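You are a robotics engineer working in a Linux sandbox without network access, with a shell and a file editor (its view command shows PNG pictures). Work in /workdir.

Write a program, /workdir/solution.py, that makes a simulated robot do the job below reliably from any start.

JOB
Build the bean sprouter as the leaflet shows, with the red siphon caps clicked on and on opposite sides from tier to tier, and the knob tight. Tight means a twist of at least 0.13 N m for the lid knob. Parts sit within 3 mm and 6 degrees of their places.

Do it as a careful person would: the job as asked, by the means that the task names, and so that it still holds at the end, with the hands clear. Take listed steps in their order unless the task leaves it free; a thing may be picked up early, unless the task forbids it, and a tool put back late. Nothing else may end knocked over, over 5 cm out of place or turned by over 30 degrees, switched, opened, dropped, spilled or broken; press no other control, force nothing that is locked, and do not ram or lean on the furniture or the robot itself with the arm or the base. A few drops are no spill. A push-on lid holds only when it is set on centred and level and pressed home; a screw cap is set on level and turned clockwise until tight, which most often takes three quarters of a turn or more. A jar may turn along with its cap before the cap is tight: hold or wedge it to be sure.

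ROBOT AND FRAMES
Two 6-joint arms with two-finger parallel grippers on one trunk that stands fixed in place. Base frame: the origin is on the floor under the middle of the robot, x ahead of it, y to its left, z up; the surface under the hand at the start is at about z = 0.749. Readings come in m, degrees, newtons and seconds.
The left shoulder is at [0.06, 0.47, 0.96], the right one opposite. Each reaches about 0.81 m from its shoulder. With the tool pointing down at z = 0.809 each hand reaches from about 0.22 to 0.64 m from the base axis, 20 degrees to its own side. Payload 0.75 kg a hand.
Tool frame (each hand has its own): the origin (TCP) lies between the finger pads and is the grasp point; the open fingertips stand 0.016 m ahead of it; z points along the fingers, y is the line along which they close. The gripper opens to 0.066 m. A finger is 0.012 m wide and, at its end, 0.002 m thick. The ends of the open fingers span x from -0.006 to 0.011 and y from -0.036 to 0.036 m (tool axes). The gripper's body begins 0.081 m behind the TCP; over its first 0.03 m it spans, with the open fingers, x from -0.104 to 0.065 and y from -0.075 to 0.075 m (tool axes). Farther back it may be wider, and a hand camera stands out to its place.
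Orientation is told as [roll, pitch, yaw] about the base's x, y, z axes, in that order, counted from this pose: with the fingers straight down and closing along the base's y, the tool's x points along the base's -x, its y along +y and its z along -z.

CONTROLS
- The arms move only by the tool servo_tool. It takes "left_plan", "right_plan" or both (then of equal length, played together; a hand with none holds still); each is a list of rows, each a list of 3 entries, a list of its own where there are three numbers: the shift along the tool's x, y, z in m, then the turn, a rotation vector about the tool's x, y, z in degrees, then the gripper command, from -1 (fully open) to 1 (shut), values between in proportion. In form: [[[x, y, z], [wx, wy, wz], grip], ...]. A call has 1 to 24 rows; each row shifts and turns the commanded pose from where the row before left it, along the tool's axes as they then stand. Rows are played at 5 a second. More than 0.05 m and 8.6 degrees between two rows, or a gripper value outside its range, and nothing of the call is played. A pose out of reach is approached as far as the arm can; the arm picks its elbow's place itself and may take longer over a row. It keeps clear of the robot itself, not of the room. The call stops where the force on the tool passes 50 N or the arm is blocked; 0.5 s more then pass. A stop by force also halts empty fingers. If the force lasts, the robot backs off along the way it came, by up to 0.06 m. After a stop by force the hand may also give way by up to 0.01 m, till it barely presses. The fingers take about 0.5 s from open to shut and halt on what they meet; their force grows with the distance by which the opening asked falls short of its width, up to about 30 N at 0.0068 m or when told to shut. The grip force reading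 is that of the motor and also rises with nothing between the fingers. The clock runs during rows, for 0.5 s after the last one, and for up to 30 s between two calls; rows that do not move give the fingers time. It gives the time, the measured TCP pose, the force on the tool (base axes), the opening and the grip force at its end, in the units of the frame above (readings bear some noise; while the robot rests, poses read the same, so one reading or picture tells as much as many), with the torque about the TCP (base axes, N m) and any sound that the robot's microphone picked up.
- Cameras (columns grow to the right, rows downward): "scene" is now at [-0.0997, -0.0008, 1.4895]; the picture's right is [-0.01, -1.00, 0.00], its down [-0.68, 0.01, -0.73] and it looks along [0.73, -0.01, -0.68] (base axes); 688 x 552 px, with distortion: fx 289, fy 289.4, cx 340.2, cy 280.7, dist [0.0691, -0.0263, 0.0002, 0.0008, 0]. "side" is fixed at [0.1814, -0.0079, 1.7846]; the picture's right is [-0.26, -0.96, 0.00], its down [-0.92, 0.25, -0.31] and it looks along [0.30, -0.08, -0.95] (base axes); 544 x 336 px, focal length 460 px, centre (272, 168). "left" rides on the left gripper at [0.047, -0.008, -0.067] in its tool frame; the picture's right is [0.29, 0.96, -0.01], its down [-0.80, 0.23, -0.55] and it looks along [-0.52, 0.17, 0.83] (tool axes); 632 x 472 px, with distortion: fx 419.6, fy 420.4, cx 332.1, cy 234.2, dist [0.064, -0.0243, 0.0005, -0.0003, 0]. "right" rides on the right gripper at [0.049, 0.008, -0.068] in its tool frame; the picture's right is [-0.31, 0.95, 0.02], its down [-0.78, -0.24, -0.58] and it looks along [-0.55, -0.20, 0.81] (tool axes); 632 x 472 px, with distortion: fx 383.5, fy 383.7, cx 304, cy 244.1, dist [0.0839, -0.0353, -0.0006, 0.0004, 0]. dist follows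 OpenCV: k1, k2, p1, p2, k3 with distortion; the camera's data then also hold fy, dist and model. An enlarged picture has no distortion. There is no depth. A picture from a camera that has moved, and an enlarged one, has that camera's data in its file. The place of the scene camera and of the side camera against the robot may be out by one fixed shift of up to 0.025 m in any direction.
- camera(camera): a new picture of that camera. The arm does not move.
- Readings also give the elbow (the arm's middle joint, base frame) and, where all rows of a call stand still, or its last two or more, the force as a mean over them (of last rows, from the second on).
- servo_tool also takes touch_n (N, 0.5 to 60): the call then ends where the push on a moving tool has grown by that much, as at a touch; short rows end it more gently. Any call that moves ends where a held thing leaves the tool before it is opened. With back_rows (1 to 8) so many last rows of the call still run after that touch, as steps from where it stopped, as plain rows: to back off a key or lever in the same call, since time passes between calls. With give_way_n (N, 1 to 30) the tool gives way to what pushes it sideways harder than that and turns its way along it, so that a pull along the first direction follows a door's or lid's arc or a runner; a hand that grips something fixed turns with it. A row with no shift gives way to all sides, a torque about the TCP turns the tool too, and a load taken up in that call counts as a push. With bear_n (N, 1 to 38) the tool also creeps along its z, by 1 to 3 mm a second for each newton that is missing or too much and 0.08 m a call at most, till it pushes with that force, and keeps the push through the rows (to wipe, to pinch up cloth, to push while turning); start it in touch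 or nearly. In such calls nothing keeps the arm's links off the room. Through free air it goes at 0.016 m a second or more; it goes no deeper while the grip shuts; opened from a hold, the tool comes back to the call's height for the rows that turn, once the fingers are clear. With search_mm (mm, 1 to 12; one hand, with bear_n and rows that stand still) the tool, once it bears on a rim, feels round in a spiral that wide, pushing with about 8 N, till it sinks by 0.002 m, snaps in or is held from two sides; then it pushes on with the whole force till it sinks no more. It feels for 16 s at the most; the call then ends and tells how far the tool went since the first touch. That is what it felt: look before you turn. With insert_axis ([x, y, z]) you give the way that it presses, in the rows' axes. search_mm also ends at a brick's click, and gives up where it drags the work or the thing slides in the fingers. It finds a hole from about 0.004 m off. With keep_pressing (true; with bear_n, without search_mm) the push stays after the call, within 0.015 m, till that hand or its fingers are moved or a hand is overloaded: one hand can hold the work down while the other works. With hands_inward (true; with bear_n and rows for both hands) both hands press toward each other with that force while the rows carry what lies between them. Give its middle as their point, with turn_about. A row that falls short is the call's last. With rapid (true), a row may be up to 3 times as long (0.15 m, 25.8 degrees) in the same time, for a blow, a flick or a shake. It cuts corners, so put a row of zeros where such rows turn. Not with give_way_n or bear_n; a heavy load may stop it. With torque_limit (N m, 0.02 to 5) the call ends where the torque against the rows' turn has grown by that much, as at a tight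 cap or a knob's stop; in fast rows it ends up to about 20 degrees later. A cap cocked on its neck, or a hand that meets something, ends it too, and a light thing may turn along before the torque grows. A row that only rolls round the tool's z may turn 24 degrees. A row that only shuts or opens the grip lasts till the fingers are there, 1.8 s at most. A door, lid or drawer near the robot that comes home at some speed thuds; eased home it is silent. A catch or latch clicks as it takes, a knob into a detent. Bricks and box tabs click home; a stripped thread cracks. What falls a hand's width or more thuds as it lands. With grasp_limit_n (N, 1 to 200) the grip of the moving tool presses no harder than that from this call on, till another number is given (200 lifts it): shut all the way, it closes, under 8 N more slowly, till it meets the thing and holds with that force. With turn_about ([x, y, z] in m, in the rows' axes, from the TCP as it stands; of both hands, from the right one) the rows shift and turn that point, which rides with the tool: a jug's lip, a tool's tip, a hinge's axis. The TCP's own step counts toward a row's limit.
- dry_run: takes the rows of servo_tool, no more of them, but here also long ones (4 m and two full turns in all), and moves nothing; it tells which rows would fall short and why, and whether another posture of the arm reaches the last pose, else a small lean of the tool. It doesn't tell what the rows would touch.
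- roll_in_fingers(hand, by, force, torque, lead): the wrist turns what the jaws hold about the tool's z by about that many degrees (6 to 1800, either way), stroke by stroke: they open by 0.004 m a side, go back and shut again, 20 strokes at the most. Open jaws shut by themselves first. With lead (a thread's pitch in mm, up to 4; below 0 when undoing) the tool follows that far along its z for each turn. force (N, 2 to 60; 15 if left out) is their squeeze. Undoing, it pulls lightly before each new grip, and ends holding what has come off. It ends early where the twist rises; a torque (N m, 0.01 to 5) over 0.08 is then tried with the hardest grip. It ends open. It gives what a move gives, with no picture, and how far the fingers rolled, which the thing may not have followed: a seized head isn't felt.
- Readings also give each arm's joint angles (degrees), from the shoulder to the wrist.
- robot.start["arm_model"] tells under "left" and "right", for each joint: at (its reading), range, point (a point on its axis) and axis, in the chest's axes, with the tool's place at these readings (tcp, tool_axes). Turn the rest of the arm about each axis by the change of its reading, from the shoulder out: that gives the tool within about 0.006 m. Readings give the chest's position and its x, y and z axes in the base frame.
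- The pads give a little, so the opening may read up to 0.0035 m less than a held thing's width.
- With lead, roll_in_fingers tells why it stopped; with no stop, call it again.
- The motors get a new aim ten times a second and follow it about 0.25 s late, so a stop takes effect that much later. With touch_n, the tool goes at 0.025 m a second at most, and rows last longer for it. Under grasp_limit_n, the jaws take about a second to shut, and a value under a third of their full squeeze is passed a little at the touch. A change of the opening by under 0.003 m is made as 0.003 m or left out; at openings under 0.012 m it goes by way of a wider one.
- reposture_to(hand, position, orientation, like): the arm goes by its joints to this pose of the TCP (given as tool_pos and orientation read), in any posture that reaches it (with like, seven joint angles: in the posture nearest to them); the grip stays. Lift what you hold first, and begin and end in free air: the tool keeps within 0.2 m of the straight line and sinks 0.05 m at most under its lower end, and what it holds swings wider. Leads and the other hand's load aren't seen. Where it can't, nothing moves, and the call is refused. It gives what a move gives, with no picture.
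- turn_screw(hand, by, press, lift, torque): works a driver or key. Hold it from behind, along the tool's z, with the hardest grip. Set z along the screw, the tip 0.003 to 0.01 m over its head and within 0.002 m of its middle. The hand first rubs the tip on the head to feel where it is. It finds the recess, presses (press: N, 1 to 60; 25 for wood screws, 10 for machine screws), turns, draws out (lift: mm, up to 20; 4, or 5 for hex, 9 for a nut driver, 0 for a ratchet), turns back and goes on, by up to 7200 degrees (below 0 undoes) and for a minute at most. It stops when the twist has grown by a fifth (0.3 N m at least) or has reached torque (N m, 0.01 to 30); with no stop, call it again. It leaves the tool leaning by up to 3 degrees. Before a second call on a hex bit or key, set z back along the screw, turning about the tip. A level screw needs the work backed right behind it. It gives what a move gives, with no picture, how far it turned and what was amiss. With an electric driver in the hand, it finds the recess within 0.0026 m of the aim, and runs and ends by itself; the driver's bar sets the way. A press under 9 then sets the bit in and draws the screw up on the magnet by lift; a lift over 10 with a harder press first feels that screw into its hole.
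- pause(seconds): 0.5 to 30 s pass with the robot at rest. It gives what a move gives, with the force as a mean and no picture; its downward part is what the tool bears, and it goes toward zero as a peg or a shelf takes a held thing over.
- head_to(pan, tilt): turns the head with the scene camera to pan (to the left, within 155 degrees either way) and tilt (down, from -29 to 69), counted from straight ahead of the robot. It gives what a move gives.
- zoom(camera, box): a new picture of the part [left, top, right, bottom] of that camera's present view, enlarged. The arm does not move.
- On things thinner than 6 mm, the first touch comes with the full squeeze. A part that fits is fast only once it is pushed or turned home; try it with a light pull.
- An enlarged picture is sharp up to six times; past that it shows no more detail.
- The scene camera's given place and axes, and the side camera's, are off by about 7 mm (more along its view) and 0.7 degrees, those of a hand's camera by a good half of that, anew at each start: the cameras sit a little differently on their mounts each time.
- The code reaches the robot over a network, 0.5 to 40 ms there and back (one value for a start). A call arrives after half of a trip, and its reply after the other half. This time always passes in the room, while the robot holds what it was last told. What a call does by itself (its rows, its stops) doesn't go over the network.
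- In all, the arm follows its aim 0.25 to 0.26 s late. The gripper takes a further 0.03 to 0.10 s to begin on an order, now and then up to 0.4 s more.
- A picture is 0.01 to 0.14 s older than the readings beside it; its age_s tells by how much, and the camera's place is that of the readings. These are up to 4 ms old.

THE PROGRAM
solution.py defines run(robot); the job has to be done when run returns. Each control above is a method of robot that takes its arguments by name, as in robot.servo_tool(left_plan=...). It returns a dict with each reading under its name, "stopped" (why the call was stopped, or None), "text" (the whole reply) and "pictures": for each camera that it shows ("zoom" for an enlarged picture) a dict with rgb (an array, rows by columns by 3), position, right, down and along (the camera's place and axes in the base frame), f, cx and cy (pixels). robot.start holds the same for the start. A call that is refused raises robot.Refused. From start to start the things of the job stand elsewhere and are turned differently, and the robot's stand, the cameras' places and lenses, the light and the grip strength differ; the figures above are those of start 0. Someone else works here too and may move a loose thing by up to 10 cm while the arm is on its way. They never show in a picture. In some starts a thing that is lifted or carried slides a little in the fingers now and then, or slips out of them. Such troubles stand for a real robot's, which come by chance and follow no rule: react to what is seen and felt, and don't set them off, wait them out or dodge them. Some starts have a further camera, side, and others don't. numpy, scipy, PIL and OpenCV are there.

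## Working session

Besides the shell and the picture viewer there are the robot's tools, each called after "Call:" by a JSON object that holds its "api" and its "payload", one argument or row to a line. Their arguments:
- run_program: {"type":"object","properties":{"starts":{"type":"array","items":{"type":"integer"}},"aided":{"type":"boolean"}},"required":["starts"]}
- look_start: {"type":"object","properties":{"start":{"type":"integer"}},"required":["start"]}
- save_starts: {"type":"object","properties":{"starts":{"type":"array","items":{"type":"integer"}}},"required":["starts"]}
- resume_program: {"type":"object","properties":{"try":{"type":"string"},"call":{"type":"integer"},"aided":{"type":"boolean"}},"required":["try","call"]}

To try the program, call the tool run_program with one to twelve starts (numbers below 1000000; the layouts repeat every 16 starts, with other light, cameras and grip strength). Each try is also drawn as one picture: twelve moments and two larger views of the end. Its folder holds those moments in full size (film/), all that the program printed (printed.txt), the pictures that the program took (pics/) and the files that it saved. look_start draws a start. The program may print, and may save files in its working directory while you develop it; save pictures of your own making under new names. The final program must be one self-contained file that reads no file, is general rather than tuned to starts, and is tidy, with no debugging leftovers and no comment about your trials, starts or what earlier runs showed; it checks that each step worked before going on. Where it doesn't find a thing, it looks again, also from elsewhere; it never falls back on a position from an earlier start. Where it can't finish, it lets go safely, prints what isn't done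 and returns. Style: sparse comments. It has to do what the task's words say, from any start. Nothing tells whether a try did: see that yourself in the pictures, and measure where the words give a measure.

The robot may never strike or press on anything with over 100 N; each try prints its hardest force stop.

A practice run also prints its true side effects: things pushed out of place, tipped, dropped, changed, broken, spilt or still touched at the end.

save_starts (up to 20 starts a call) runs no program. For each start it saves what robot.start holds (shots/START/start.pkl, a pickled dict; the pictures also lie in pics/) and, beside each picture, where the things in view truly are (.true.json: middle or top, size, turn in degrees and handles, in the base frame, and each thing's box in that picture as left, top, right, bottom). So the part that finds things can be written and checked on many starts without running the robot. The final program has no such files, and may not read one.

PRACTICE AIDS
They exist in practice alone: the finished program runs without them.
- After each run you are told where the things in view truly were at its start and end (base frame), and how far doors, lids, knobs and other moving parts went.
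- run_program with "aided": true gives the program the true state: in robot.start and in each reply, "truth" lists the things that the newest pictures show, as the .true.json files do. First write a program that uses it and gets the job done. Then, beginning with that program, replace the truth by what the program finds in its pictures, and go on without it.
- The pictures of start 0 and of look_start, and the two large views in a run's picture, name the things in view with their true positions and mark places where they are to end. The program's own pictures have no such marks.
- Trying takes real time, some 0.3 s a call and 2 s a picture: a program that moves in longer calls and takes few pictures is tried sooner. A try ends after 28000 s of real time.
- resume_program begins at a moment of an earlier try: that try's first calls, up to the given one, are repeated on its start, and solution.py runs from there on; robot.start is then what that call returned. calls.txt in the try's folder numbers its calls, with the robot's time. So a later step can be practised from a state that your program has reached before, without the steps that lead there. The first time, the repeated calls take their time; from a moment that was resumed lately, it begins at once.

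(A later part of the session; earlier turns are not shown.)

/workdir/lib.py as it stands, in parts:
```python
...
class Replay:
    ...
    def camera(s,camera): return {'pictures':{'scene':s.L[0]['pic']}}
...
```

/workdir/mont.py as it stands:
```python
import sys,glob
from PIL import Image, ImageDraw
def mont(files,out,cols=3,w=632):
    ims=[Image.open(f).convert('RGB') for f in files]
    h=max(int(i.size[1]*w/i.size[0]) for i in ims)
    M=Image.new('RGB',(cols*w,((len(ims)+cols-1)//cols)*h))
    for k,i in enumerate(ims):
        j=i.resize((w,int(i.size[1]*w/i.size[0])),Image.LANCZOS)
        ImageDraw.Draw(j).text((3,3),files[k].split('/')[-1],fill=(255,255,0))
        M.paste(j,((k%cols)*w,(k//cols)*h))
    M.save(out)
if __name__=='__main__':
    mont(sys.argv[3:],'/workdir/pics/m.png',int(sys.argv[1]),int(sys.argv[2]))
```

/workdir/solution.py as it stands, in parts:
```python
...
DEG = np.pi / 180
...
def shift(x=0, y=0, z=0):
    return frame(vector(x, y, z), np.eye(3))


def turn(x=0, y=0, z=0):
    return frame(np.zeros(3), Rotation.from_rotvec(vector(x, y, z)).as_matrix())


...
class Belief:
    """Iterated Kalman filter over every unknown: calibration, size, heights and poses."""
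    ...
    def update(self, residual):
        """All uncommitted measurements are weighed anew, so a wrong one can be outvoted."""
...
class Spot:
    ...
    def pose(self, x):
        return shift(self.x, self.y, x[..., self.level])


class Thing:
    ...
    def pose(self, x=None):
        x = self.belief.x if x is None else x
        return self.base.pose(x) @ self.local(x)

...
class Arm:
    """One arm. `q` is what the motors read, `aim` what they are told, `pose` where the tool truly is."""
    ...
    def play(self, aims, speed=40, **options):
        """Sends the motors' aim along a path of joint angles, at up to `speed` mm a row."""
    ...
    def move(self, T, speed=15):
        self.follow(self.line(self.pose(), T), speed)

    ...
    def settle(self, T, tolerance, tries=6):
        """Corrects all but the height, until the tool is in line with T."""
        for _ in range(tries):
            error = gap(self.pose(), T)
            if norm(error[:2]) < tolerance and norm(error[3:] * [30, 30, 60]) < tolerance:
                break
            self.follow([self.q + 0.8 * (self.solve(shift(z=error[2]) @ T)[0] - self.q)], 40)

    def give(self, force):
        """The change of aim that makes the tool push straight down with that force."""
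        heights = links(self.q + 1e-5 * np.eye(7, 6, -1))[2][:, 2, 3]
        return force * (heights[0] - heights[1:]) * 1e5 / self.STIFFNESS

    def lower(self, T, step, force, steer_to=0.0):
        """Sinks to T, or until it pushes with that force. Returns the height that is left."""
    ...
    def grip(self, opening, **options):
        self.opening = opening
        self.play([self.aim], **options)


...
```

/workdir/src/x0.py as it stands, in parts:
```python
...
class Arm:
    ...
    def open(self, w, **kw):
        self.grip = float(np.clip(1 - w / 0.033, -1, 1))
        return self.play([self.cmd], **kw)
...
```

```bash
cd /workdir && for s in 18 33 35; do echo == $s; grep -E "gripped|placed|EXTRA|basin [0-9-]|not seen" runs/013_start$s/log.txt | cut -c1-60 | sed 's/\[ *-\?[0-9]*\.[0-9]*.*//' | tr '\n' ';' | sed 's/seed //g; s/siphon //g; s/   EXTRA //g'; echo; done; sed -n '/FETCH lid knob/,$p' runs/013_start33/log.txt | cut -c1-420
```

```text
== 18
[38 66s] gripped basin 0.2 2.2 ;[48 76s] basin 8.26;[66 98s] gripped tray -1.05 1.7 ;[92 117s] placed tray 0.41 ;[112 138s] gripped divider -0.55 1.9 ;[152 169s] placed divider -0.25 ;[171 188s] gripped cap -0.11 16.8 ;[201 211s] {'heard': 'snap'};[206 215s] placed cap -0.63 ;[225 236s] gripped tray 0.33 1.7 ;[255 261s] placed tray 0.07 ;[276 282s] gripped divider 0.59 1.9 ;[312 310s] placed divider -0.44 ;[332 328s] gripped cap -0.09 16.8 ;[367 354s] {'heard': 'snap'};[371 357s] placed cap -0.92 ;[390 376s] gripped tray -0.6 1.7 ;[416 397s] placed tray 0.3 ;[436 418s] gripped divider 0.15 1.9 ;[471 445s] placed divider -0.62 ;[490 464s] gripped cap -0.43 0.0 ;[492 466s] not seen in hand;[526 491s] placed cap 7.61 ;[553 518s] gripped water tank -1.05 1.9 ;[574 535s] placed water tank -0.05 ;[593 556s] gripped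 cap -1.07 16.8 ;[625 581s] {'heard': 'snap'};[628 583s] placed cap -1.04 ;[646 599s] gripped lid -0.15 20.4 ;[665 615s] placed lid 0.94 ;[683 632s] gripped lid knob -0.98 29.0 ;[685 634s] not seen in hand;[708 653s] placed lid knob 2.55 ;[711 716s] {'fingers rolled': 93.0, 'strokes': 5};[713 776s] {'fingers rolled': 101.0, 'strokes': 3};
== 33
[37 63s] gripped basin -1.22 1.9 ;[49 75s] basin 3.74;[66 98s] gripped tray -0.36 1.9 ;[88 118s] placed tray 0.25 ;[107 138s] gripped divider -0.19 1.6 ;[140 163s] placed divider 0.08 ;[161 183s] gripped cap -0.23 15.7 ;[185 201s] {'heard': 'snap'};[196 209s] placed cap -2.66 ;[218 232s] gripped tray -0.57 1.9 ;[244 252s] placed tray 2.95 ;[263 271s] gripped divider -0.53 1.6 ;[308 305s] placed divider -0.01 ;[326 322s] gripped cap -0.07 15.4 ;[353 342s] {'heard': 'snap'};[363 350s] placed cap -3.8 ;[382 370s] gripped tray -0.37 1.9 ;[406 390s] placed tray 0.69 ;[426 411s] gripped divider -0.49 1.6 ;[461 438s] placed divider -0.19 ;[481 458s] gripped cap -1.11 15.4 ;[503 476s] {'heard': 'snap'};[516 485s] placed cap -2.67 ;[538 509s] gripped water tank 0.47 1.6 ;[559 526s] placed water tank -0.23 ;[578 545s] gripped cap -1.04 15.4 ;[602 564s] {'heard': 'snap'};[615 574s] placed cap -5.75 ;[634 591s] gripped lid -1.76 18.9 ;[657 610s] placed lid -1.63 ;[679 629s] gripped lid knob -0.16 26.6 ;[681 631s] not seen in hand;[697 645s] placed lid knob 1.99 ;[700 716s] {'stopped': 'the grip shut on nothing', ;[702 718s] {'stopped': 'the jaws are shut, and hold;
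== 35
[37 64s] gripped basin -1.55 2.0 ;[47 75s] basin 6.53;[63 94s] gripped tray -0.52 1.7 ;[84 110s] placed tray 0.26 ;[104 134s] gripped divider -0.98 1.7 ;[138 164s] placed divider -0.81 ;[157 181s] gripped cap -0.28 16.0 ;[188 205s] {'heard': 'snap'};[199 213s] placed cap -0.42 ;[218 235s] gripped tray 0.04 1.7 ;[244 258s] placed tray -0.99 ;[263 277s] gripped divider -0.57 1.7 ;[296 303s] placed divider -0.33 ;[314 318s] gripped cap -1.15 15.7 ;[338 337s] {'heard': 'snap'};[345 342s] placed cap -0.99 ;[364 362s] gripped tray -0.4 1.7 ;[386 379s] placed tray -0.05 ;[405 399s] gripped divider -0.3 1.7 ;[444 430s] placed divider -0.2 ;[462 447s] gripped cap -0.76 16.0 ;[490 470s] {'heard': 'snap'};[497 475s] placed cap -0.66 ;[516 496s] gripped water tank 0.44 1.7 ;[537 513s] placed water tank -0.35 ;[556 534s] gripped cap -0.2 15.7 ;[588 560s] {'heard': 'snap'};[595 565s] placed cap -1.5 ;[613 581s] gripped lid -0.08 19.6 ;[631 597s] placed lid 0.71 ;[652 615s] gripped lid knob -0.32 26.9 ;[654 618s] not seen in hand;[672 633s] placed lid knob 2.68 ;[675 711s] {'stopped': 'the grip shut on nothing', ;[677 713s] {'stopped': 'the jaws are shut, and hold;
[664 614s] FETCH lid knob [ 492.69 -526.29  791.29] size 0.93
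[666 619s]    v666 right lid knob q0.91 s1.00 z3.9 [ 3.11  4.85  0.87  0.35 -0.15  0.29] true-est [ 3.3 -5.7 -5. ] yaw -25.7 tilt 0/0.0 z [0.767, 0.786]
[669 622s]    lower (-1.1,0.3,20.4|0.3|2N) (-0.2,0.1,10.7|0.4|2N) (-1.4,1.5,-1.0|0.7|2N)
[673 624s]    settle (1.2,0.4,22.7|0.2|1N) (0.3,-1.0,22.2|0.2|1N) (0.0,-1.0,22.0|0.2|-0N) (-0.1,-0.9,21.9|0.0|-0N)
[678 628s]    lower (-1.4,0.0,17.1|0.2|2N) (-1.3,1.1,8.6|0.5|2N) (0.2,1.0,1.4|0.3|2N) (1.5,0.6,1.4|0.4|2N) (0.5,-1.0,-0.2|0.4|2N)
[679 629s] gripped lid knob -0.16 26.6 [ 0.52 -1.11 -0.16 -0.   -0.01 -0.01]
[681 631s]    v681 right lid knob held q0.49 s0.63 z0.7 [ 0.04  0.05  0.91  0.23  0.45 -0.  ] true-est [ 0.4 -8.4 -3.8] yaw -25.3 tilt 0/0.3 z [0.817, 0.836]
[681 631s] not seen in hand
[681 631s]    plan right 0.0 [0.  0.  1.8] lean 0.0
[684 636s]    v683 right lid q0.99 s0.55 z0.7 [-0.23 -0.22  0.45 -0.04  0.05 -0.12] true-est [ 3.2  0.9 -2.3] yaw -0.9 tilt 0/0.1 z [0.921, 0.95]
[684 636s]    v683 right lid knob held q0.46 s0.63 z0.7 [0.07 0.02 0.9  0.38 0.49 0.01] true-est [ 3.7  0.6 -2.9] yaw -25.2 tilt 0/0.4 z [0.989, 1.008]
[684 636s]    v684 scene lid q1.00 s0.92 z1.7 [-0.06 -0.43 -0.5   0.19 -0.08  0.06] true-est [ 3.2  0.9 -2.4] yaw -0.8 tilt 0/0.1 z [0.921, 0.95]
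[684 636s]    v684 scene lid knob held q1.00 s0.29 z0.6 [-0.23 -0.06  0.26  0.24  0.38 -0.02] true-est [ 3.5  0.6 -2.6] yaw -25.3 tilt 0/0.4 z [0.989, 1.008]
[688 640s]    lower (0.3,0.3,23.0|0.1|-0N) (0.6,0.7,15.8|0.1|3N) (0.4,-0.4,7.5|0.1|3N) (-0.5,-1.4,-0.8|0.3|3N)
[689 640s]    settle (0.3,-0.3,15.3|0.2|2N)
[691 640s]    v690 right lid q0.98 s0.36 z1.0 [-0.23  0.46  0.23 -0.02  0.03 -0.1 ] true-est [ 2.9  1.  -2.1] yaw -0.9 tilt 0/0.2 z [0.921, 0.95]
[691 640s]    v690 right lid knob held q0.64 s0.64 z0.6 [ 0.18 -0.1   0.4   0.22  0.1  -0.01] true-est [ 3.6  1.3 -2.7] yaw -25.7 tilt 0/0.2 z [0.956, 0.975]
[691 640s]    v691 scene lid q1.00 s0.63 z1.4 [ 0.07 -0.61 -0.36  0.05 -0.02  0.08] true-est [ 3.2  1.1 -2.2] yaw -0.8 tilt 0/0.2 z [0.921, 0.95]
[691 640s]    v691 scene lid knob held q0.90 s0.29 z0.4 [ 0.07 -0.04  0.12  0.21  0.06 -0.  ] true-est [ 3.3  1.2 -2.9] yaw -25.7 tilt 0/0.4 z [0.956, 0.975]
[693 642s]    lower (0.2,0.2,1.1|0.1|2N) (0.0,0.5,-0.9|0.2|2N)
[697 645s]    lower (-0.3,0.2,16.1|0.3|2N) (-0.1,-0.6,11.1|0.2|3N) (-0.1,-0.4,8.9|0.1|8N) (-0.1,-0.4,9.0|0.2|8N)
[697 645s] placed lid knob 1.99 [-0.13 -0.36  1.99  0.   -0.    0.  ]
[699 645s]    v698 right lid q1.00 s0.39 z1.3 [-0.5  -0.15 -0.13 -0.05  0.02  0.33] true-est [ 4.   1.  -2.1] yaw 0.1 tilt 0/0.2 z [0.921, 0.95]
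[699 645s]    v698 right lid knob held q0.86 s0.64 z1.0 [-0.15  0.32  0.73  0.26 -0.31 -0.01] true-est [ 4.1  1.3 -2.5] yaw -25.0 tilt 0/0.2 z [0.943, 0.961]
[699 645s]    v699 scene lid q1.00 s0.54 z1.5 [-0.11 -0.69 -0.29  0.02 -0.02  0.02] true-est [ 3.9  1.2 -2.1] yaw -0.1 tilt 0/0.1 z [0.921, 0.95]
[699 645s]    v699 scene lid knob held q1.00 s0.29 z0.4 [ 0.08  0.02  0.02  0.06  0.04 -0.  ] true-est [ 4.1  1.3 -2.8] yaw -24.9 tilt 0/1.2 z [0.943, 0.961]
[699 645s]   seen [-0.34 -0.18  2.4   0.02  0.01 -0.01]
[700 716s]    EXTRA {'stopped': 'the grip shut on nothing', 'fingers rolled': 280.0, 'strokes': 6}
[700 716s] t: 715.5
left_tool_pos: [0.2737, 0.5244, 1.0497]
left_orientation: [1.2, -3.0, -3.5]
left_force: [-1.4, -1.2, -0.7]
left_mean force: [-1.06, -0.48, -1.08]
left_torque: [0.07, -0.08, 0.03]
left_gripper_width: 0.0157
left_grip_force: 0.0
left_joint angles: [-14.0, -28.5, 0.0, 119.0, -0.3, 86.2, -17.5]
left_elbow: [-0.0281, 0.448, 1.252]
right_tool_pos: [0.3557, -0.0807, 0.9759]
right_orientation: [-1.7, -0.6, -47.8]
right_force: [-1.4, -1.0, -1.1]
right_mean force: [-0.95, -1.01, -0.76]
right_torque: [0.05, -0.01, 0.02]
right_gripper_width: 0.0
right_grip_force: 5.1
right_joint angles: [52.9, 28.6, 0.0, 65.2, -0.2, 88.0, 100.7]
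right_elbow: [0.1782, -0.314, 1.1951]
chest position: [-0.0, -0.0001, 0.96]
chest axes: [[1.0, 0.0, 0.0], [0.0, 1.0, 0.0], [0.0, 0.0, 1.0]]
head pan, tilt: [-0.1, 52.0]
fingers rolled: 280.0
strokes: 6
stopped: the grip shut on nothing
[702 718s]    EXTRA {'stopped': 'the jaws are shut, and hold nothing'}
[702 718s] t: 717.6
left_tool_pos: [0.2737, 0.5244, 1.0497]
left_orientation: [1.2, -3.0, -3.5]
left_force: [-2.2, -0.3, -1.3]
left_mean force: [-0.76, -0.39, -1.29]
left_torque: [0.07, -0.11, 0.01]
left_gripper_width: 0.0157
left_grip_force: 0.1
left_joint angles: [-14.0, -28.5, 0.0, 119.0, -0.3, 86.2, -17.5]
left_elbow: [-0.0281, 0.448, 1.252]
right_tool_pos: [0.3557, -0.0807, 0.9759]
right_orientation: [-1.7, -0.6, -47.8]
right_force: [-0.6, -2.3, -0.8]
right_mean force: [-1.02, -1.41, -0.74]
right_torque: [0.08, 0.01, -0.04]
right_gripper_width: 0.0
right_grip_force: 5.2
right_joint angles: [52.9, 28.6, 0.0, 65.2, -0.2, 88.0, 100.7]
right_elbow: [0.1782, -0.314, 1.1951]
chest position: [-0.0, -0.0001, 0.96]
chest axes: [[1.0, 0.0, 0.0], [0.0, 1.0, 0.0], [0.0, 0.0, 1.0]]
head pan, tilt: [-0.1, 52.0]
fingers rolled: 0.0
strokes: 0
stopped: the jaws are shut, and hold nothing
[708 721s]    v707 right lid q0.55 s0.79 z1.4 [ 0.39  0.19  0.18 -0.02 -0.06 -0.13] true-est [ 2.7  0.2 -2.1] yaw -1.2 tilt 0/0.2 z [0.921, 0.95]
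[708 721s]    v707 right lid knob q0.97 s1.00 z1.6 [ 0.81  0.89  3.15  0.66 -0.47 -0.09] true-est [ 2.7  0.3 -1.5] yaw -19.2 tilt 0/0.2 z [0.942, 0.961]
[708 721s]    v708 scene lid q0.62 s1.00 z2.1 [-0.03  0.15 -0.14  0.09 -0.04 -0.18] true-est [ 2.6  0.2 -2.2] yaw -1.2 tilt 0/0.2 z [0.921, 0.95]
[708 721s]    v708 scene lid knob q1.00 s1.00 z1.0 [-0.58  0.03 -0.1   0.03  0.1   0.09] true-est [ 2.9 -0.3 -2.7] yaw -18.8 tilt 0/0.5 z [0.942, 0.961]
[708 721s]   after [ 0.03  0.08  0.96  0.22 -0.05 -0.26]
```

```bash
cd /workdir && tail -4 runs/013_start36/log.txt | cut -c1-300; sed -n '/FETCH basin/,/FETCH divider/p' runs/013_start18/log.txt | grep -v -E "lower|settle" | cut -c1-200
```

```text
[99 126s]    v99 scene seed tray q0.99 s0.81 z0.4 [-0.11 -0.24  0.14  0.38  0.09  0.07] true-est [-10.6   1.3   7.6] yaw 0.2 tilt 0/0.0 z [0.793, 0.837]
[99 126s]   after [ 0.23 -0.01  0.3  -0.1   0.2   0.04]
[99 126s] FETCH divider [218.25  81.99 790.09] size 1.07
[102 135s]    v102 right divider q0.00 s0.98 z0.3 [-0.49  0.    0.01 -0.    0.02 -0.15] true-est [ 312.7 -423.     7.8] yaw 22.4 tilt 0/0.0 z [0.77, 0.798]
[26 54s] FETCH basin [413.03 -63.86 789.56] size 1.01
[28 58s]    v28 right basin q1.00 s0.39 z0.9 [-0.14 -1.37 -0.23 -0.03  0.16 -0.15] true-est [13.   1.9 -0.3] yaw 0.5 tilt 0/0.0 z [0.741, 0.789]
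[38 66s] gripped basin 0.2 2.2 [-0.32  0.23 -0.19  0.   -0.    0.  ]
[40 68s]    v40 right basin held q1.00 s0.12 z1.4 [-0.45  0.1   2.18 -0.06 -0.6   0.15] true-est [12.2  0.7  1.6] yaw 0.5 tilt 0/0.6 z [0.784, 0.834]
[40 68s]    plan right 0.01 [-54.19  -3.    -4.14] lean 0.0
[48 76s] basin 8.26
[52 81s]    v52 right basin q1.00 s0.48 z1.1 [-1.14  0.1   1.06  0.07  0.03 -0.1 ] true-est [12.   4.  -0.3] yaw 0.0 tilt 0/0.0 z [0.741, 0.789]
[52 81s] FETCH seed tray [322.64 173.48 804.81] size 1.01
[55 89s]    v55 left seed tray q1.00 s0.30 z0.7 [ 0.98  0.19 -0.32  0.04 -0.13  0.01] true-est [10.4  1.5 -0.6] yaw 0.6 tilt 0/0.0 z [0.762, 0.804]
[66 98s] gripped seed tray -1.05 1.7 [ 0.16  0.28 -1.14  0.    0.   -0.  ]
[68 100s]    v68 left seed tray held q0.85 s0.09 z0.8 [ 0.21  0.28  1.29  0.45  0.45 -0.12] true-est [10.4  1.2  0.1] yaw 0.7 tilt 0/0.0 z [0.811, 0.854]
[68 100s]    plan left 0.07 [54.18 -3.   -4.14] lean 0.0
[71 103s]    v70 left basin q0.93 s0.45 z3.4 [ 6.02  0.62 -0.4   0.07 -0.39  0.06] true-est [11.9  4.6 -0.8] yaw 0.1 tilt 0/0.0 z [0.741, 0.789]
[71 103s]    v70 left seed tray held q0.85 s0.09 z0.3 [-0.05  0.24  0.16  0.07 -0.04  0.05] true-est [11.9  1.7 -2.5] yaw 0.3 tilt 1/0.8 z [0.829, 0.873]
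[71 103s]    v71 scene basin q0.84 s0.85 z2.2 [ 1.79 -0.3  -0.96 -0.05 -0.01 -0.07] true-est [11.9  2.1 -2.3] yaw 0.1 tilt 0/0.0 z [0.741, 0.789]
[71 103s]    v71 scene seed tray held q0.81 s0.60 z0.7 [ 0.2  -0.09  0.1  -0.12  0.39  0.01] true-est [12.1  0.5 -2.2] yaw 0.1 tilt 1/0.5 z [0.829, 0.873]
[77 106s]    v76 left basin q0.96 s0.24 z0.3 [-0.12  0.   -0.03  0.    0.01  0.07] true-est [12.1  0.6 -2.1] yaw 0.1 tilt 0/0.0 z [0.741, 0.789]
[77 106s]    v76 left seed tray held q0.85 s0.09 z0.3 [-0.04  0.18  0.09  0.11 -0.04  0.02] true-est [11.5  1.  -3. ] yaw 1.0 tilt 1/0.0 z [0.794, 0.838]
[77 106s]    v77 scene basin q0.68 s0.68 z0.5 [ 0.14 -0.23 -0.31 -0.02 -0.01  0.03] true-est [12.1  0.6 -2. ] yaw 0.0 tilt 0/0.0 z [0.741, 0.789]
[77 106s]    v77 scene seed tray held q0.87 s0.60 z0.8 [-0.05 -0.15 -0.18 -0.11  0.09  0.07] true-est [11.6  0.9 -3. ] yaw 1.0 tilt 1/0.1 z [0.794, 0.838]
[92 117s] placed seed tray 0.41 [ 0.28 -0.55  0.41 -0.01  0.   -0.  ]
[94 117s]    v93 left basin q0.71 s0.17 z1.0 [-0.18 -0.47  0.18  0.    0.03  0.04] true-est [12.   0.5 -2. ] yaw 0.0 tilt 0/0.0 z [0.741, 0.789]
[94 117s]    v93 left seed tray held q0.79 s0.10 z0.7 [-0.    0.11  0.37  0.42 -0.    0.  ] true-est [10.9  1.1 -1.9] yaw 0.2 tilt 0/0.4 z [0.783, 0.826]
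[94 117s]    v94 scene basin q0.59 s0.68 z0.5 [ 0.09  0.15 -0.08 -0.   -0.   -0.  ] true-est [11.7  0.7 -2. ] yaw 0.1 tilt 0/0.0 z [0.741, 0.789]
[94 117s]    v94 scene seed tray held q0.93 s0.60 z0.8 [ 0.14  0.22 -0.21 -0.3   0.08  0.01] true-est [11.   1.1 -2.2] yaw 0.2 tilt 0/0.6 z [0.783, 0.826]
[94 117s]   seen [-0.22 -0.33  0.41 -0.01 -0.   -0.  ]
[99 122s]    v98 left seed tray q1.00 s0.29 z0.6 [ 0.49 -0.37  0.56 -0.1   0.04 -0.15] true-est [10.7  0.7 -1.2] yaw 0.1 tilt 0/0.0 z [0.783, 0.826]
[99 122s]    v99 scene seed tray q0.97 s0.83 z1.6 [-0.48  0.47 -0.14  0.18  0.02  0.11] true-est [10.3  0.3 -1.5] yaw 0.3 tilt 0/0.3 z [0.783, 0.826]
[99 122s]   after [ 0.01  0.09  0.38 -0.09  0.12 -0.15]
[99 122s] FETCH divider [ 461.65 -226.02  789.4 ] size 1.01
```

```bash
cd /workdir && grep -A12 "^\[47[6-9].*FETCH siphon" runs/013_start18/log.txt | cut -c1-230; grep -E "^(stopped|fingers|strokes|roll|why|end)" runs/013_start18/log.txt; cat > src/e7.py <<'E'


def run(robot):
    class R:
        start = dict(robot.start, pictures={'right': robot.camera(camera='right')['pictures']['right']})
        servo_tool = staticmethod(robot.servo_tool)
    R.start.update({k: v for k, v in robot.pause(seconds=0.5).items() if k != 'pictures'})
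    arm = Arm(R, Belief(), 'right')
    arm.opening = 0
    out = []
    def log(tag=''):
        r = arm.reply
        out.append(f"{tag}({arm.q[5]/DEG:.1f} lag{(arm.aim-arm.q)[5]/DEG:.1f} z{arm.stated[2,3]:.1f} F{arm.push:.0f} T{arm.twist:.2f}{' '+r['heard'] if r.get('heard') else ''})")
    log()
    roll = np.eye(6)[5] * DEG
    try:
        for stroke in range(4):
            while arm.q[5] < 150 * DEG and abs(arm.twist) < 0.33:
                arm.play([arm.aim + (15 if abs(arm.twist) < 0.11 else 3) * roll]); log()
            if abs(arm.twist) >= 0.33:
                break
            arm.play([arm.aim - arm.give(arm.push - 2) / 3]); log('ease')
            arm.grip(42); log('open')
            arm.play([arm.aim - 240 * roll]); log('back')
            arm.grip(0); log(f'shut {arm.width}')
            arm.play([arm.aim + arm.give(6)]); log('press')
        arm.play([arm.aim]); log('rest')
        arm.grip(42); log('open')
    except Trouble as t:
        print(t)
    print(' '.join(out))
E
cat src/s[1-4]_*.py src/e7.py > solution.py
```

```text
[478 450s] FETCH siphon cap [ 278.02 -254.72  781.54] size 1.01
[480 455s]    v480 right siphon cap q0.99 s1.00 z3.3 [ 1.74 -4.43  0.66 -0.1  -0.05  0.03] true-est [11.  -3.3  0.5] yaw 38.4 tilt 0/0.0 z [0.762, 0.782]
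[484 459s]    lower (-1.6,2.5,25.8|0.3|3N) (0.3,0.9,16.4|0.2|3N) (-0.0,-0.9,5.6|0.4|3N) (0.8,-0.7,0.1|0.1|3N)
[485 460s]    settle (0.4,-0.5,23.6|0.1|2N)
[489 463s]    lower (-0.4,1.2,16.9|0.1|2N) (-0.8,0.7,9.6|0.1|2N) (0.5,-0.3,3.7|0.3|3N) (0.5,-0.8,-0.4|0.3|2N)
[490 464s] gripped siphon cap -0.43 0.0 [ 0.42 -0.78 -0.53  0.    0.   -0.  ]
[492 466s]    v492 right siphon cap held q0.00 s0.43 z0.0 [0. 0. 0. 0. 0. 0.] true-est [ 23.8  84.  -50.4] yaw 4.0 tilt 0/0.4 z [0.762, 0.782]
[492 466s] not seen in hand
[492 466s]    plan right 2.38 [-1.2  -4.48  0.39] lean 8.0
[495 469s]    v494 right seed tray q0.73 s0.58 z0.9 [ 0.69  0.65 -0.04  0.06 -0.05 -0.04] true-est [8.4 0.1 0.6] yaw -0.1 tilt 0/0.1 z [0.856, 0.898]
[495 469s]    v494 right siphon cap held q0.00 s0.43 z0.0 [-0.  0.  0.  0.  0. -0.] true-est [  6.3 -54.6 -86.2] yaw -9.7 tilt 0/1.0 z [0.828, 0.848]
[495 469s]    v495 scene seed tray q0.98 s0.66 z0.2 [-0.07 -0.04 -0.04 -0.01  0.   -0.  ] true-est [ 8.6 -0.1  0.4] yaw -0.0 tilt 0/0.2 z [0.856, 0.898]
[495 469s]    v495 scene siphon cap held q0.00 s0.44 z0.0 [ 0. -0.  0. -0.  0.  0.] true-est [  6.3 -54.5 -86.3] yaw -9.7 tilt 0/1.0 z [0.828, 0.848]
fingers rolled: 93.0
strokes: 5
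fingers rolled: 101.0
strokes: 3
```

Call:
{"api": "resume_program", "payload": {
  "try": "013_start33",
  "call": 699
}}

```text
start 33: the program ran to its end; ended at 764 s after 79 calls; force stops 0; side effects: sprout lid is still touched; picture: runs/014_start33/film.png
truly, at the start (base frame, m): sprouter basin middle [0.448, -0.24, 0.77], turned 1.0 degrees; seed tray middle [0.418, 0.076, 0.789], turned -33.0 degrees; seed divider middle [0.512, -0.352, 0.779], turned -94.0 degrees; seed tray middle [0.43, 0.224, 0.789], turned -61.0 degrees; seed divider middle [0.527, -0.397, 0.779], turned 76.0 degrees; seed tray middle [0.596, 0.183, 0.789], turned -34.0 degrees; seed divider middle [0.509, -0.449, 0.779], turned 77.0 degrees; water tank middle [0.583, 0.03, 0.789], turned -104.0 degrees; sprouter lid middle [0.418, -0.5, 0.782], turned 159.0 degrees; siphon cap middle [0.324, -0.363, 0.777], turned -21.0 degrees; siphon cap middle [0.363, -0.391, 0.777], turned 33.0 degrees; siphon cap middle [0.387, -0.356, 0.777], turned 151.0 degrees; siphon cap middle [0.411, -0.393, 0.777], turned -73.0 degrees; lid knob middle [0.496, -0.532, 0.777], turned -26.0 degrees; fittings board middle [0.458, -0.45, 0.762], turned -84.0 degrees; seed tray board middle [0.511, 0.134, 0.759], turned -98.0 degrees
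truly, at the end (base frame, m): sprouter basin middle [0.349, -0.074, 0.771], turned 2.0 degrees; seed tray middle [0.35, -0.071, 0.874], turned 92.0 degrees; seed divider middle [0.349, -0.061, 0.841], turned -88.0 degrees; seed tray middle [0.35, -0.073, 0.807], turned 92.0 degrees; seed divider middle [0.35, -0.082, 0.875], turned 92.0 degrees; seed tray middle [0.35, -0.072, 0.841], turned -88.0 degrees; seed divider middle [0.35, -0.084, 0.808], turned 92.0 degrees; water tank middle [0.35, -0.069, 0.908], turned -88.0 degrees; sprouter lid middle [0.35, -0.068, 0.936], turned -178.0 degrees; siphon cap middle [0.349, -0.045, 0.871], turned 29.0 degrees; siphon cap middle [0.351, -0.098, 0.839], turned 63.0 degrees; siphon cap middle [0.349, -0.047, 0.804], turned -162.0 degrees; siphon cap middle [0.351, -0.095, 0.906], turned -28.0 degrees; lid knob middle [0.35, -0.068, 0.95], turned -52.0 degrees; seed tray board middle [0.511, 0.134, 0.759], turned -98.0 degrees; kitchen scale tare button middle [0.437, 0.459, 0.767], slid to -0.0 (shut 0.0, open 0.002)
truly, parts that move: kitchen scale tare button slides from 0 (shut) to 2 (open) mm: -0 at the start, -0 to -0 on the way, -0 at the end
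3 lag-0.0 z962.3 F5 T0.02) (128.5 lag-0.2 z962.3 F4 T0.01) (143.2 lag0.1 z962.3 F3 T0.03) (158.4 lag-0.1 z961.9 F8 T0.03) ease(158.4 lag-0.1 z961.9 F4 T0.02) open(158.4 lag-0.1 z961.9 F-0 T0.01) back(-80.7 lag-1.0 z961.9 F-1 T-0.03) shut 26.599999999999998(-81.0 lag-0.7 z961.9 F0 T-0.04) press(-81.1 lag-0.6 z961.9 F3 T0.01) (-66.6 lag-0.1 z961.9 F7 T0.00) (-51.7 lag-0.0 z961.8 F8 T0.04) (-36.7 lag-0.1 z961.8 F6 T0.05) (-21.5 lag-0.2 z961.7 F6 T-0.02) (-6.7 lag-0.0 z961.7 F5 T0.00) (8.4 lag-0.1 z961.6 F4 T0.06) (23.5 lag-0.2 z961.5 F6 T0.04) (38.5 lag-0.2 z961.4 F5 T0.05) (53.2 lag0.1 z961.4 F4 T0.03) (68.5 lag-0.2 z961.4 F4 T0.01) (83.2 lag0.1 z961.3 F4 T0.07) (98.3 lag-0.0 z961.2 F4 T0.07) (113.5 lag-0.2 z961.1 F5 T0.04) (128.2 lag0.1 z961.1 F4 T0.06) (143.4 lag-0.1 z961.0 F4 T0.05) (158.5 lag-0.3 z961.0 F2 T0.05) ease(158.5 lag-0.3 z960.9 F4 T0.03) open(158.5 lag-0.3 z960.8 F1 T-0.01) back(-81.0 lag-0.7 z955.4 F-1 T-0.03) shut 26.200000000000003(-81.2 lag-0.6 z955.4 F-0 T0.01) press(-81.2 lag-0.6 z955.3 F10 T-0.04) (-66.6 lag-0.1 z955.3 F13 T0.00) (-51.6 lag-0.2 z955.3 F6 T0.02) (-36.5 lag-0.2 z955.2 F6 T0.00) (-21.3 lag-0.4 z955.1 F6 T0.04) (-6.4 lag-0.3 z954.9 F11 T0.04) (8.3 lag-0.0 z954.9 F8 T0.04) (23.5 lag-0.2 z954.8 F13 T0.04) (38.4 lag-0.1 z955.0 F10 T0.02) (53.5 lag-0.3 z955.0 F7 T0.02) (68.5 lag-0.2 z955.0 F6 T0.03) (83.4 lag-0.1 z954.9 F8 T0.03) (98.4 lag-0.1 z954.8 F7 T-0.01) (113.5 lag-0.2 z954.7 F9 T0.05) (128.4 lag-0.2 z954.7 F7 T0.02) (143.2 lag0.1 z954.5 F9 T0.04) (158.1 lag0.1 z954.5 F9 T0.04) ease(158.3 lag-0.1 z954.5 F5 T0.04) open(158.4 lag-0.1 z954.4 F1 T0.02) back(-80.7 lag-1.0 z949.8 F-2 T-0.02) shut 25.9(-81.2 lag-0.6 z949.8 F-0 T-0.01) press(-81.1 lag-0.6 z949.3 F6 T0.00) (-66.4 lag-0.3 z949.1 F12 T0.06) (-51.6 lag-0.2 z949.1 F4 T0.05) (-36.4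 lag-0.3 z949.0 F5 T0.02) (-21.4 lag-0.4 z948.9 F6 T0.04) (-6.7 lag-0.0 z948.8 F4 T0.06) (8.5 lag-0.2 z948.8 F4 T0.02) (23.3 lag-0.0 z948.7 F4 T0.06) (38.4 lag-0.2 z948.7 F3 T-0.02) (53.5 lag-0.2 z948.5 F9 T0.08) (68.3 lag-0.0 z948.5 F4 T0.05) (83.4 lag-0.1 z948.5 F3 T0.05) (98.5 lag-0.2 z948.5 F4 T0.02) (113.5 lag-0.3 z948.4 F4 T0.04) (128.4 lag-0.1 z948.3 F4 T0.08) (143.6 lag-0.4 z948.2 F6 T0.02) (158.6 lag-0.3 z948.1 F6 T0.02) ease(158.6 lag-0.3 z948.1 F4 T0.06) open(158.6 lag-0.4 z948.0 F-0 T-0.01) back(-80.8 lag-0.9 z946.4 F1 T-0.09) shut 25.0(-80.8 lag-0.9 z946.2 F2 T-0.04) press(-80.9 lag-0.8 z946.2 F8 T-0.05) rest(-80.9 lag-0.8 z946.2 F8 T-0.03) open(-80.9 lag-0.8 z946.9 F14 T-0.03)
```

```bash
cd /workdir && head -c 400 runs/014_start33/printed.txt; cat > src/e7.py <<'E'


def run(robot):
    class R:
        start = dict(robot.start, pictures={'right': robot.camera(camera='right')['pictures']['right']})
        servo_tool = staticmethod(robot.servo_tool)
    R.start.update({k: v for k, v in robot.pause(seconds=0.5).items() if k != 'pictures'})
    arm = Arm(R, Belief(), 'right')
    arm.opening = 0
    out = []
    def log(tag=''):
        r = arm.reply
        out.append(f"{tag}({arm.q[5]/DEG:.0f} {(arm.aim-arm.q)[5]/DEG:.1f} z{arm.stated[2,3]:.1f} F{arm.push:.0f} T{arm.twist:.2f}{' '+r['heard'] if r.get('heard') else ''})")
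    def truth():
        t = robot.camera(camera='right')['truth']
        out.append(str([(x['name'], x['foot_top_z'], x['yaw'], x['tilt']) for x in t if 'lid' in x['name']]) + '\n')
    log(); truth()
    roll = np.eye(6)[5] * DEG
    try:
        for stroke in range(7):
            while arm.q[5] < 140 * DEG and abs(arm.twist) < 0.33:
                arm.play([arm.aim + (24 if abs(arm.twist) < 0.11 else 3) * roll]); log()
            truth()
            if abs(arm.twist) >= 0.33:
                break
            T = arm.pose() @ turn(z=-240 * DEG)
            arm.grip(42); log('open')
            arm.move(shift(z=8) @ arm.pose())
            arm.play([arm.aim - 240 * roll]); log('back')
            arm.lower(T, 3, 6); arm.settle(T, 0.7)
            arm.grip(0); log(f'shut {arm.width:.1f}')
            arm.lower(shift(z=-4) @ T, 2, 5, 9); log('press')
        arm.play([arm.aim]); log('rest')
        arm.grip(42); log('open')
        arm.move(shift(z=40) @ arm.pose()); truth()
    except Trouble as t:
        print(t)
    open('out.txt', 'w').write(' '.join(out))
E
cat src/s[1-4]_*.py src/e7.py > solution.py
```

```text
(53.3 lag0.0 z962.4 F8 T-0.01) (68.2 lag0.1 z962.3 F7 T0.03) (83.3 lag-0.1 z962.3 F5 T0.01) (98.2 lag0.1 z962.3 F4 T0.00) (113.3 lag-0.0 z962.3 F5 T0.02) (128.5 lag-0.2 z962.3 F4 T0.01) (143.2 lag0.1 z962.3 F3 T0.03) (158.4 lag-0.1 z961.9 F8 T0.03) ease(158.4 lag-0.1 z961.9 F4 T0.02) open(158.4 lag-0.1 z961.9 F-0 T0.01) back(-80.7 lag-1.0 z961.9 F-1 T-0.03) shut 26.599999999999998(-81.0 lag-0.7 z9
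```

Call:
{"api": "resume_program", "payload": {
  "try": "013_start33",
  "call": 699,
  "aided": true
}}

```text
start 33: the program ran to its end; ended at 808 s after 133 calls; force stops 0; side effects: the hand isn't clear of sprout knob; picture: runs/015_start33/film.png
truly, at the start (base frame, m): sprouter basin middle [0.448, -0.24, 0.77], turned 1.0 degrees; seed tray middle [0.418, 0.076, 0.789], turned -33.0 degrees; seed divider middle [0.512, -0.352, 0.779], turned -94.0 degrees; seed tray middle [0.43, 0.224, 0.789], turned -61.0 degrees; seed divider middle [0.527, -0.397, 0.779], turned 76.0 degrees; seed tray middle [0.596, 0.183, 0.789], turned -34.0 degrees; seed divider middle [0.509, -0.449, 0.779], turned 77.0 degrees; water tank middle [0.583, 0.03, 0.789], turned -104.0 degrees; sprouter lid middle [0.418, -0.5, 0.782], turned 159.0 degrees; siphon cap middle [0.324, -0.363, 0.777], turned -21.0 degrees; siphon cap middle [0.363, -0.391, 0.777], turned 33.0 degrees; siphon cap middle [0.387, -0.356, 0.777], turned 151.0 degrees; siphon cap middle [0.411, -0.393, 0.777], turned -73.0 degrees; lid knob middle [0.496, -0.532, 0.777], turned -26.0 degrees; fittings board middle [0.458, -0.45, 0.762], turned -84.0 degrees; seed tray board middle [0.511, 0.134, 0.759], turned -98.0 degrees
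truly, at the end (base frame, m): sprouter basin middle [0.353, -0.07, 0.77], turned -168.0 degrees; seed tray middle [0.353, -0.07, 0.874], turned -80.0 degrees; seed divider middle [0.355, -0.081, 0.84], turned 101.0 degrees; seed tray middle [0.353, -0.07, 0.807], turned -79.0 degrees; seed divider middle [0.351, -0.059, 0.874], turned -80.0 degrees; seed tray middle [0.353, -0.07, 0.84], turned 100.0 degrees; seed divider middle [0.35, -0.059, 0.807], turned -78.0 degrees; water tank middle [0.353, -0.07, 0.907], turned 99.0 degrees; sprouter lid middle [0.353, -0.07, 0.936], turned 8.0 degrees; siphon cap middle [0.358, -0.096, 0.804], turned 28.0 degrees; lid knob middle [0.353, -0.07, 0.949], turned 58.0 degrees; kitchen scale tare button middle [0.437, 0.459, 0.767], slid to -0.0 (shut 0.0, open 0.002); seed tray board middle [0.511, 0.134, 0.759], turned -98.0 degrees; kitchen scale middle [0.527, 0.507, 0.757], turned -94.0 degrees
truly, parts that move: kitchen scale tare button slides from 0 (shut) to 2 (open) mm: -0 at the start, -0 to -0 on the way, -0 at the end
```

```bash
cd /workdir && cat runs/015_start33/out.txt
```

```text
(53 0.0 z962.4 F9 T-0.01) [('sprouter lid', [0.921, 0.95], -179.0, 0), ('lid knob', [0.943, 0.961], 36.0, 0)]
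 (77 -0.0 z962.3 F5 T-0.01) (101 -0.1 z962.3 F4 T0.06) (125 -0.1 z962.3 F3 T0.05) (149 0.2 z962.3 F2 T0.04) [('sprouter lid', [0.921, 0.951], -180.0, 0), ('lid knob', [0.943, 0.961], -60.0, 0)]
 open(149 -0.2 z962.3 F1 T-0.01) back(-90 -0.8 z967.9 F-3 T0.00) shut 26.6(-91 -0.9 z961.1 F2 T0.04) press(-91 -0.8 z961.0 F9 T-0.04) (-68 -0.1 z961.0 F6 T0.01) (-44 0.0 z960.9 F3 T0.05) (-19 -0.2 z960.9 F5 T0.01) (4 -0.1 z960.8 F4 T0.04) (28 0.0 z960.7 F4 T0.03) (52 -0.1 z960.7 F5 T0.02) (77 -0.3 z960.7 F4 T0.03) (101 -0.2 z960.7 F4 T0.02) (125 -0.2 z960.4 F5 T0.09) (148 0.0 z960.2 F5 T0.02) [('sprouter lid', [0.921, 0.95], 180.0, 0), ('lid knob', [0.942, 0.961], 62.0, 0)]
 open(148 -0.0 z960.2 F-0 T-0.01) back(-91 -1.1 z966.4 F-1 T-0.04) shut 26.6(-92 -0.5 z959.0 F2 T0.01) press(-92 -0.5 z958.9 F11 T-0.02) (-68 -0.2 z959.0 F3 T0.01) (-44 -0.0 z959.0 F4 T0.06) (-20 -0.1 z959.0 F3 T0.01) (4 -0.3 z958.7 F5 T0.00) (28 -0.2 z958.6 F10 T0.03) (52 -0.2 z958.6 F4 T0.02) (76 0.1 z958.7 F6 T0.06) (100 -0.3 z958.7 F4 T0.06) (124 -0.2 z958.3 F2 T0.05) (148 -0.1 z958.3 F0 T0.02) [('sprouter lid', [0.921, 0.951], 180.0, 0), ('lid knob', [0.941, 0.96], -176.0, 1)]
 open(148 -0.5 z958.3 F1 T0.01) back(-91 -0.9 z965.7 F-0 T0.02) shut 26.6(-92 -0.6 z958.4 F-0 T-0.02) press(-92 -0.6 z957.4 F10 T0.00) (-69 -0.0 z957.3 F6 T0.02) (-45 -0.3 z957.3 F2 T0.03) (-21 -0.3 z957.3 F2 T0.04) (3 -0.1 z957.3 F1 T0.03) (27 -0.1 z957.1 F4 T0.00) (51 -0.3 z957.1 F4 T0.04) (75 -0.0 z957.1 F4 T0.04) (99 -0.3 z957.1 F4 T0.04) (123 -0.1 z957.1 F4 T0.02) (147 -0.3 z957.1 F3 T0.04) [('sprouter lid', [0.921, 0.952], 179.0, 1), ('lid knob', [0.941, 0.96], -52.0, 1)]
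 open(148 -0.7 z957.1 F2 T0.05) back(-92 -1.0 z965.4 F0 T0.02) shut 26.2(-93 -0.8 z952.9 F-0 T0.00) press(-93 -0.8 z952.9 F-0 T0.00) (-69 -0.2 z953.3 F-0 T0.05) (-45 -0.3 z954.0 F-0 T0.05) (-22 0.1 z954.0 F-0 T0.09) (2 0.3 z953.8 F2 T0.22) (5 0.1 z953.8 F2 T0.12) (8 0.3 z953.8 F-1 T0.16) (11 0.3 z953.8 F-0 T0.16) (14 0.6 z953.8 F-1 T0.18) (17 0.2 z954.2 F-0 T0.12) (21 -0.1 z953.8 F-1 T0.06) (44 0.3 z954.1 F1 T0.20) (47 0.2 z954.1 F0 T0.15) (50 0.2 z954.1 F2 T0.17) (53 0.3 z954.1 F1 T0.15) (56 0.3 z954.1 F-0 T0.17) (59 0.2 z954.1 F0 T0.17) (62 0.2 z954.0 F-1 T0.16) (65 0.5 z953.2 F6 T0.18) (69 -0.1 z953.3 F0 T0.07) (92 0.5 z953.3 F2 T0.17) (95 0.5 z953.3 F1 T0.15) (98 0.3 z953.3 F2 T0.20) (101 0.4 z953.3 F0 T0.17) (104 0.1 z953.1 F4 T0.21) (107 0.5 z952.8 F6 T0.21) (110 0.5 z952.8 F-0 T0.19) (113 0.5 z952.8 F1 T0.15) (116 0.6 z952.7 F1 T0.21) (119 0.5 z952.7 F-2 T0.16) (122 0.3 z952.7 F1 T0.15) (125 0.6 z952.7 F1 T0.17) (128 0.0 z952.6 F2 T0.11) (131 0.3 z952.8 F0 T0.17) (134 0.2 z952.7 F0 T0.12) (137 0.1 z952.8 F0 T0.12) (140 0.3 z952.7 F0 T0.19) [('sprouter lid', [0.921, 0.951], 30.0, 0), ('lid knob', [0.94, 0.959], 79.0, 0)]
 open(141 -0.3 z952.9 F-3 T0.03) back(-98 -1.0 z959.6 F-2 T-0.04) shut 26.2(-100 -0.8 z952.9 F5 T-0.01) press(-100 -0.8 z952.9 F11 T0.05) (-77 0.3 z952.6 F0 T0.17) (-75 1.3 z952.5 F8 T0.39) [('sprouter lid', [0.921, 0.95], 8.0, 0), ('lid knob', [0.94, 0.959], 57.0, 0)]
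 rest(-75 1.3 z952.5 F8 T0.43) open(-73 -0.3 z952.5 F1 T0.03) [('sprouter lid', [0.921, 0.95], 8.0, 0), ('lid knob', [0.94, 0.959], 58.0, 0)]
```

Call:
{"api": "save_starts", "payload": {
  "starts": [100,101,102,103,104,105,106,107,108,109,110,111,112,113,114,115,116,117,118,119]
}}

```text
shots/100: start.pkl, pics/000_scene.true.json, pics/000_right.true.json, pics/000_left.true.json, pics/000_side.true.json
shots/101: start.pkl, pics/000_scene.true.json, pics/000_right.true.json, pics/000_left.true.json, pics/000_side.true.json
shots/102: start.pkl, pics/000_scene.true.json, pics/000_right.true.json, pics/000_left.true.json, pics/000_side.true.json
shots/103: start.pkl, pics/000_scene.true.json, pics/000_right.true.json, pics/000_left.true.json, pics/000_side.true.json
shots/104: start.pkl, pics/000_scene.true.json, pics/000_right.true.json, pics/000_left.true.json, pics/000_side.true.json
shots/105: start.pkl, pics/000_scene.true.json, pics/000_right.true.json, pics/000_left.true.json, pics/000_side.true.json
shots/106: start.pkl, pics/000_scene.true.json, pics/000_right.true.json, pics/000_left.true.json, pics/000_side.true.json
shots/107: start.pkl, pics/000_scene.true.json, pics/000_right.true.json, pics/000_left.true.json, pics/000_side.true.json
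shots/108: start.pkl, pics/000_scene.true.json, pics/000_right.true.json, pics/000_left.true.json, pics/000_side.true.json
shots/109: start.pkl, pics/000_scene.true.json, pics/000_right.true.json, pics/000_left.true.json, pics/000_side.true.json
shots/110: start.pkl, pics/000_scene.true.json, pics/000_right.true.json, pics/000_left.true.json, pics/000_side.true.json
shots/111: start.pkl, pics/000_scene.true.json, pics/000_right.true.json, pics/000_left.true.json, pics/000_side.true.json
shots/112: start.pkl, pics/000_scene.true.json, pics/000_right.true.json, pics/000_left.true.json, pics/000_side.true.json
shots/113: start.pkl, pics/000_scene.true.json, pics/000_right.true.json, pics/000_left.true.json, pics/000_side.true.json
shots/114: start.pkl, pics/000_scene.true.json, pics/000_right.true.json, pics/000_left.true.json, pics/000_side.true.json
shots/115: start.pkl, pics/000_scene.true.json, pics/000_right.true.json, pics/000_left.true.json, pics/000_side.true.json
shots/116: start.pkl, pics/000_scene.true.json, pics/000_right.true.json, pics/000_left.true.json, pics/000_side.true.json
shots/117: start.pkl, pics/000_scene.true.json, pics/000_right.true.json, pics/000_left.true.json, pics/000_side.true.json
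shots/118: start.pkl, pics/000_scene.true.json, pics/000_right.true.json, pics/000_left.true.json, pics/000_side.true.json
shots/119: start.pkl, pics/000_scene.true.json, pics/000_right.true.json, pics/000_left.true.json, pics/000_side.true.json
```

```bash
cd /workdir
python - <<'E'
import json,glob,numpy as np
names=set()
for s in list(range(16))+list(range(100,120)):
    T={}
    for f in glob.glob(f'shots/{s}/pics/*.true.json'):
        for t in json.load(open(f))['things']:
            if 'centre' in t: T[(t['name'],tuple(t['centre']))]=t
    T=list(T.values()); names|={t['name'] for t in T}
    P=[t for t in T if t['name'] in('sprouter basin','seed tray','seed divider','water tank','sprouter lid','siphon cap','lid knob')]
    O=[t for t in T if t not in P and 'board' not in t['name'] and t['foot_top_z'][1]>0.8]
    out=[]
    for o in O:
        a=np.radians(o['yaw']); R=np.array([[np.cos(a),np.sin(a)],[-np.sin(a),np.cos(a)]])
        d=[(np.linalg.norm(np.maximum(np.abs(R@(np.array(p['centre'][:2])-o['centre'][:2]))-np.array(o['size'][:2])/2,0)),p['name']) for p in P]
        if min(d)[0]<.16: out.append(f"{o['name'].split()[-1]}@{o['centre'][0]:.2f},{o['centre'][1]:.2f} top{o['foot_top_z'][1]:.2f} {min(d)[0]*1000:.0f} {min(d)[1].split()[-1]}")
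    print(s,len(P),[p['name'] for p in P if p['tilt']>2] or '',*out,sep=' | ')
print(names); print([(o['name'],o['size']) for o in O])
E
```

```text
0 | 14 | 
1 | 14 | 
2 | 14 | 
3 | 14 | 
4 | 14 | 
5 | 14 | 
6 | 14 | 
7 | 14 | 
8 | 14 | 
9 | 14 | 
10 | 14 | 
11 | 14 | 
12 | 14 | 
13 | 14 | 
14 | 14 | 
15 | 14 | 
100 | 14 | 
101 | 14 | 
102 | 14 | 
103 | 14 | 
104 | 14 | 
105 | 14 | 
106 | 14 | 
107 | 14 | 
108 | 14 | 
109 | 14 | 
110 | 14 | 
111 | 14 | 
112 | 14 | 
113 | 14 | 
114 | 14 | 
115 | 14 | 
116 | 14 | 
117 | 14 | 
118 | 14 | 
119 | 14 | 
{'siphon cap', 'lid knob', 'seed tray board', 'fittings board', 'water tank', 'sprouter lid', 'sprouter basin', 'seed divider', 'seed tray'}
[]
```

```bash
cd /workdir && python mont.py 4 470 $(for s in $(seq 100 115); do echo shots/$s/pics/000_side.png; done)
```

```text
(no output)
```

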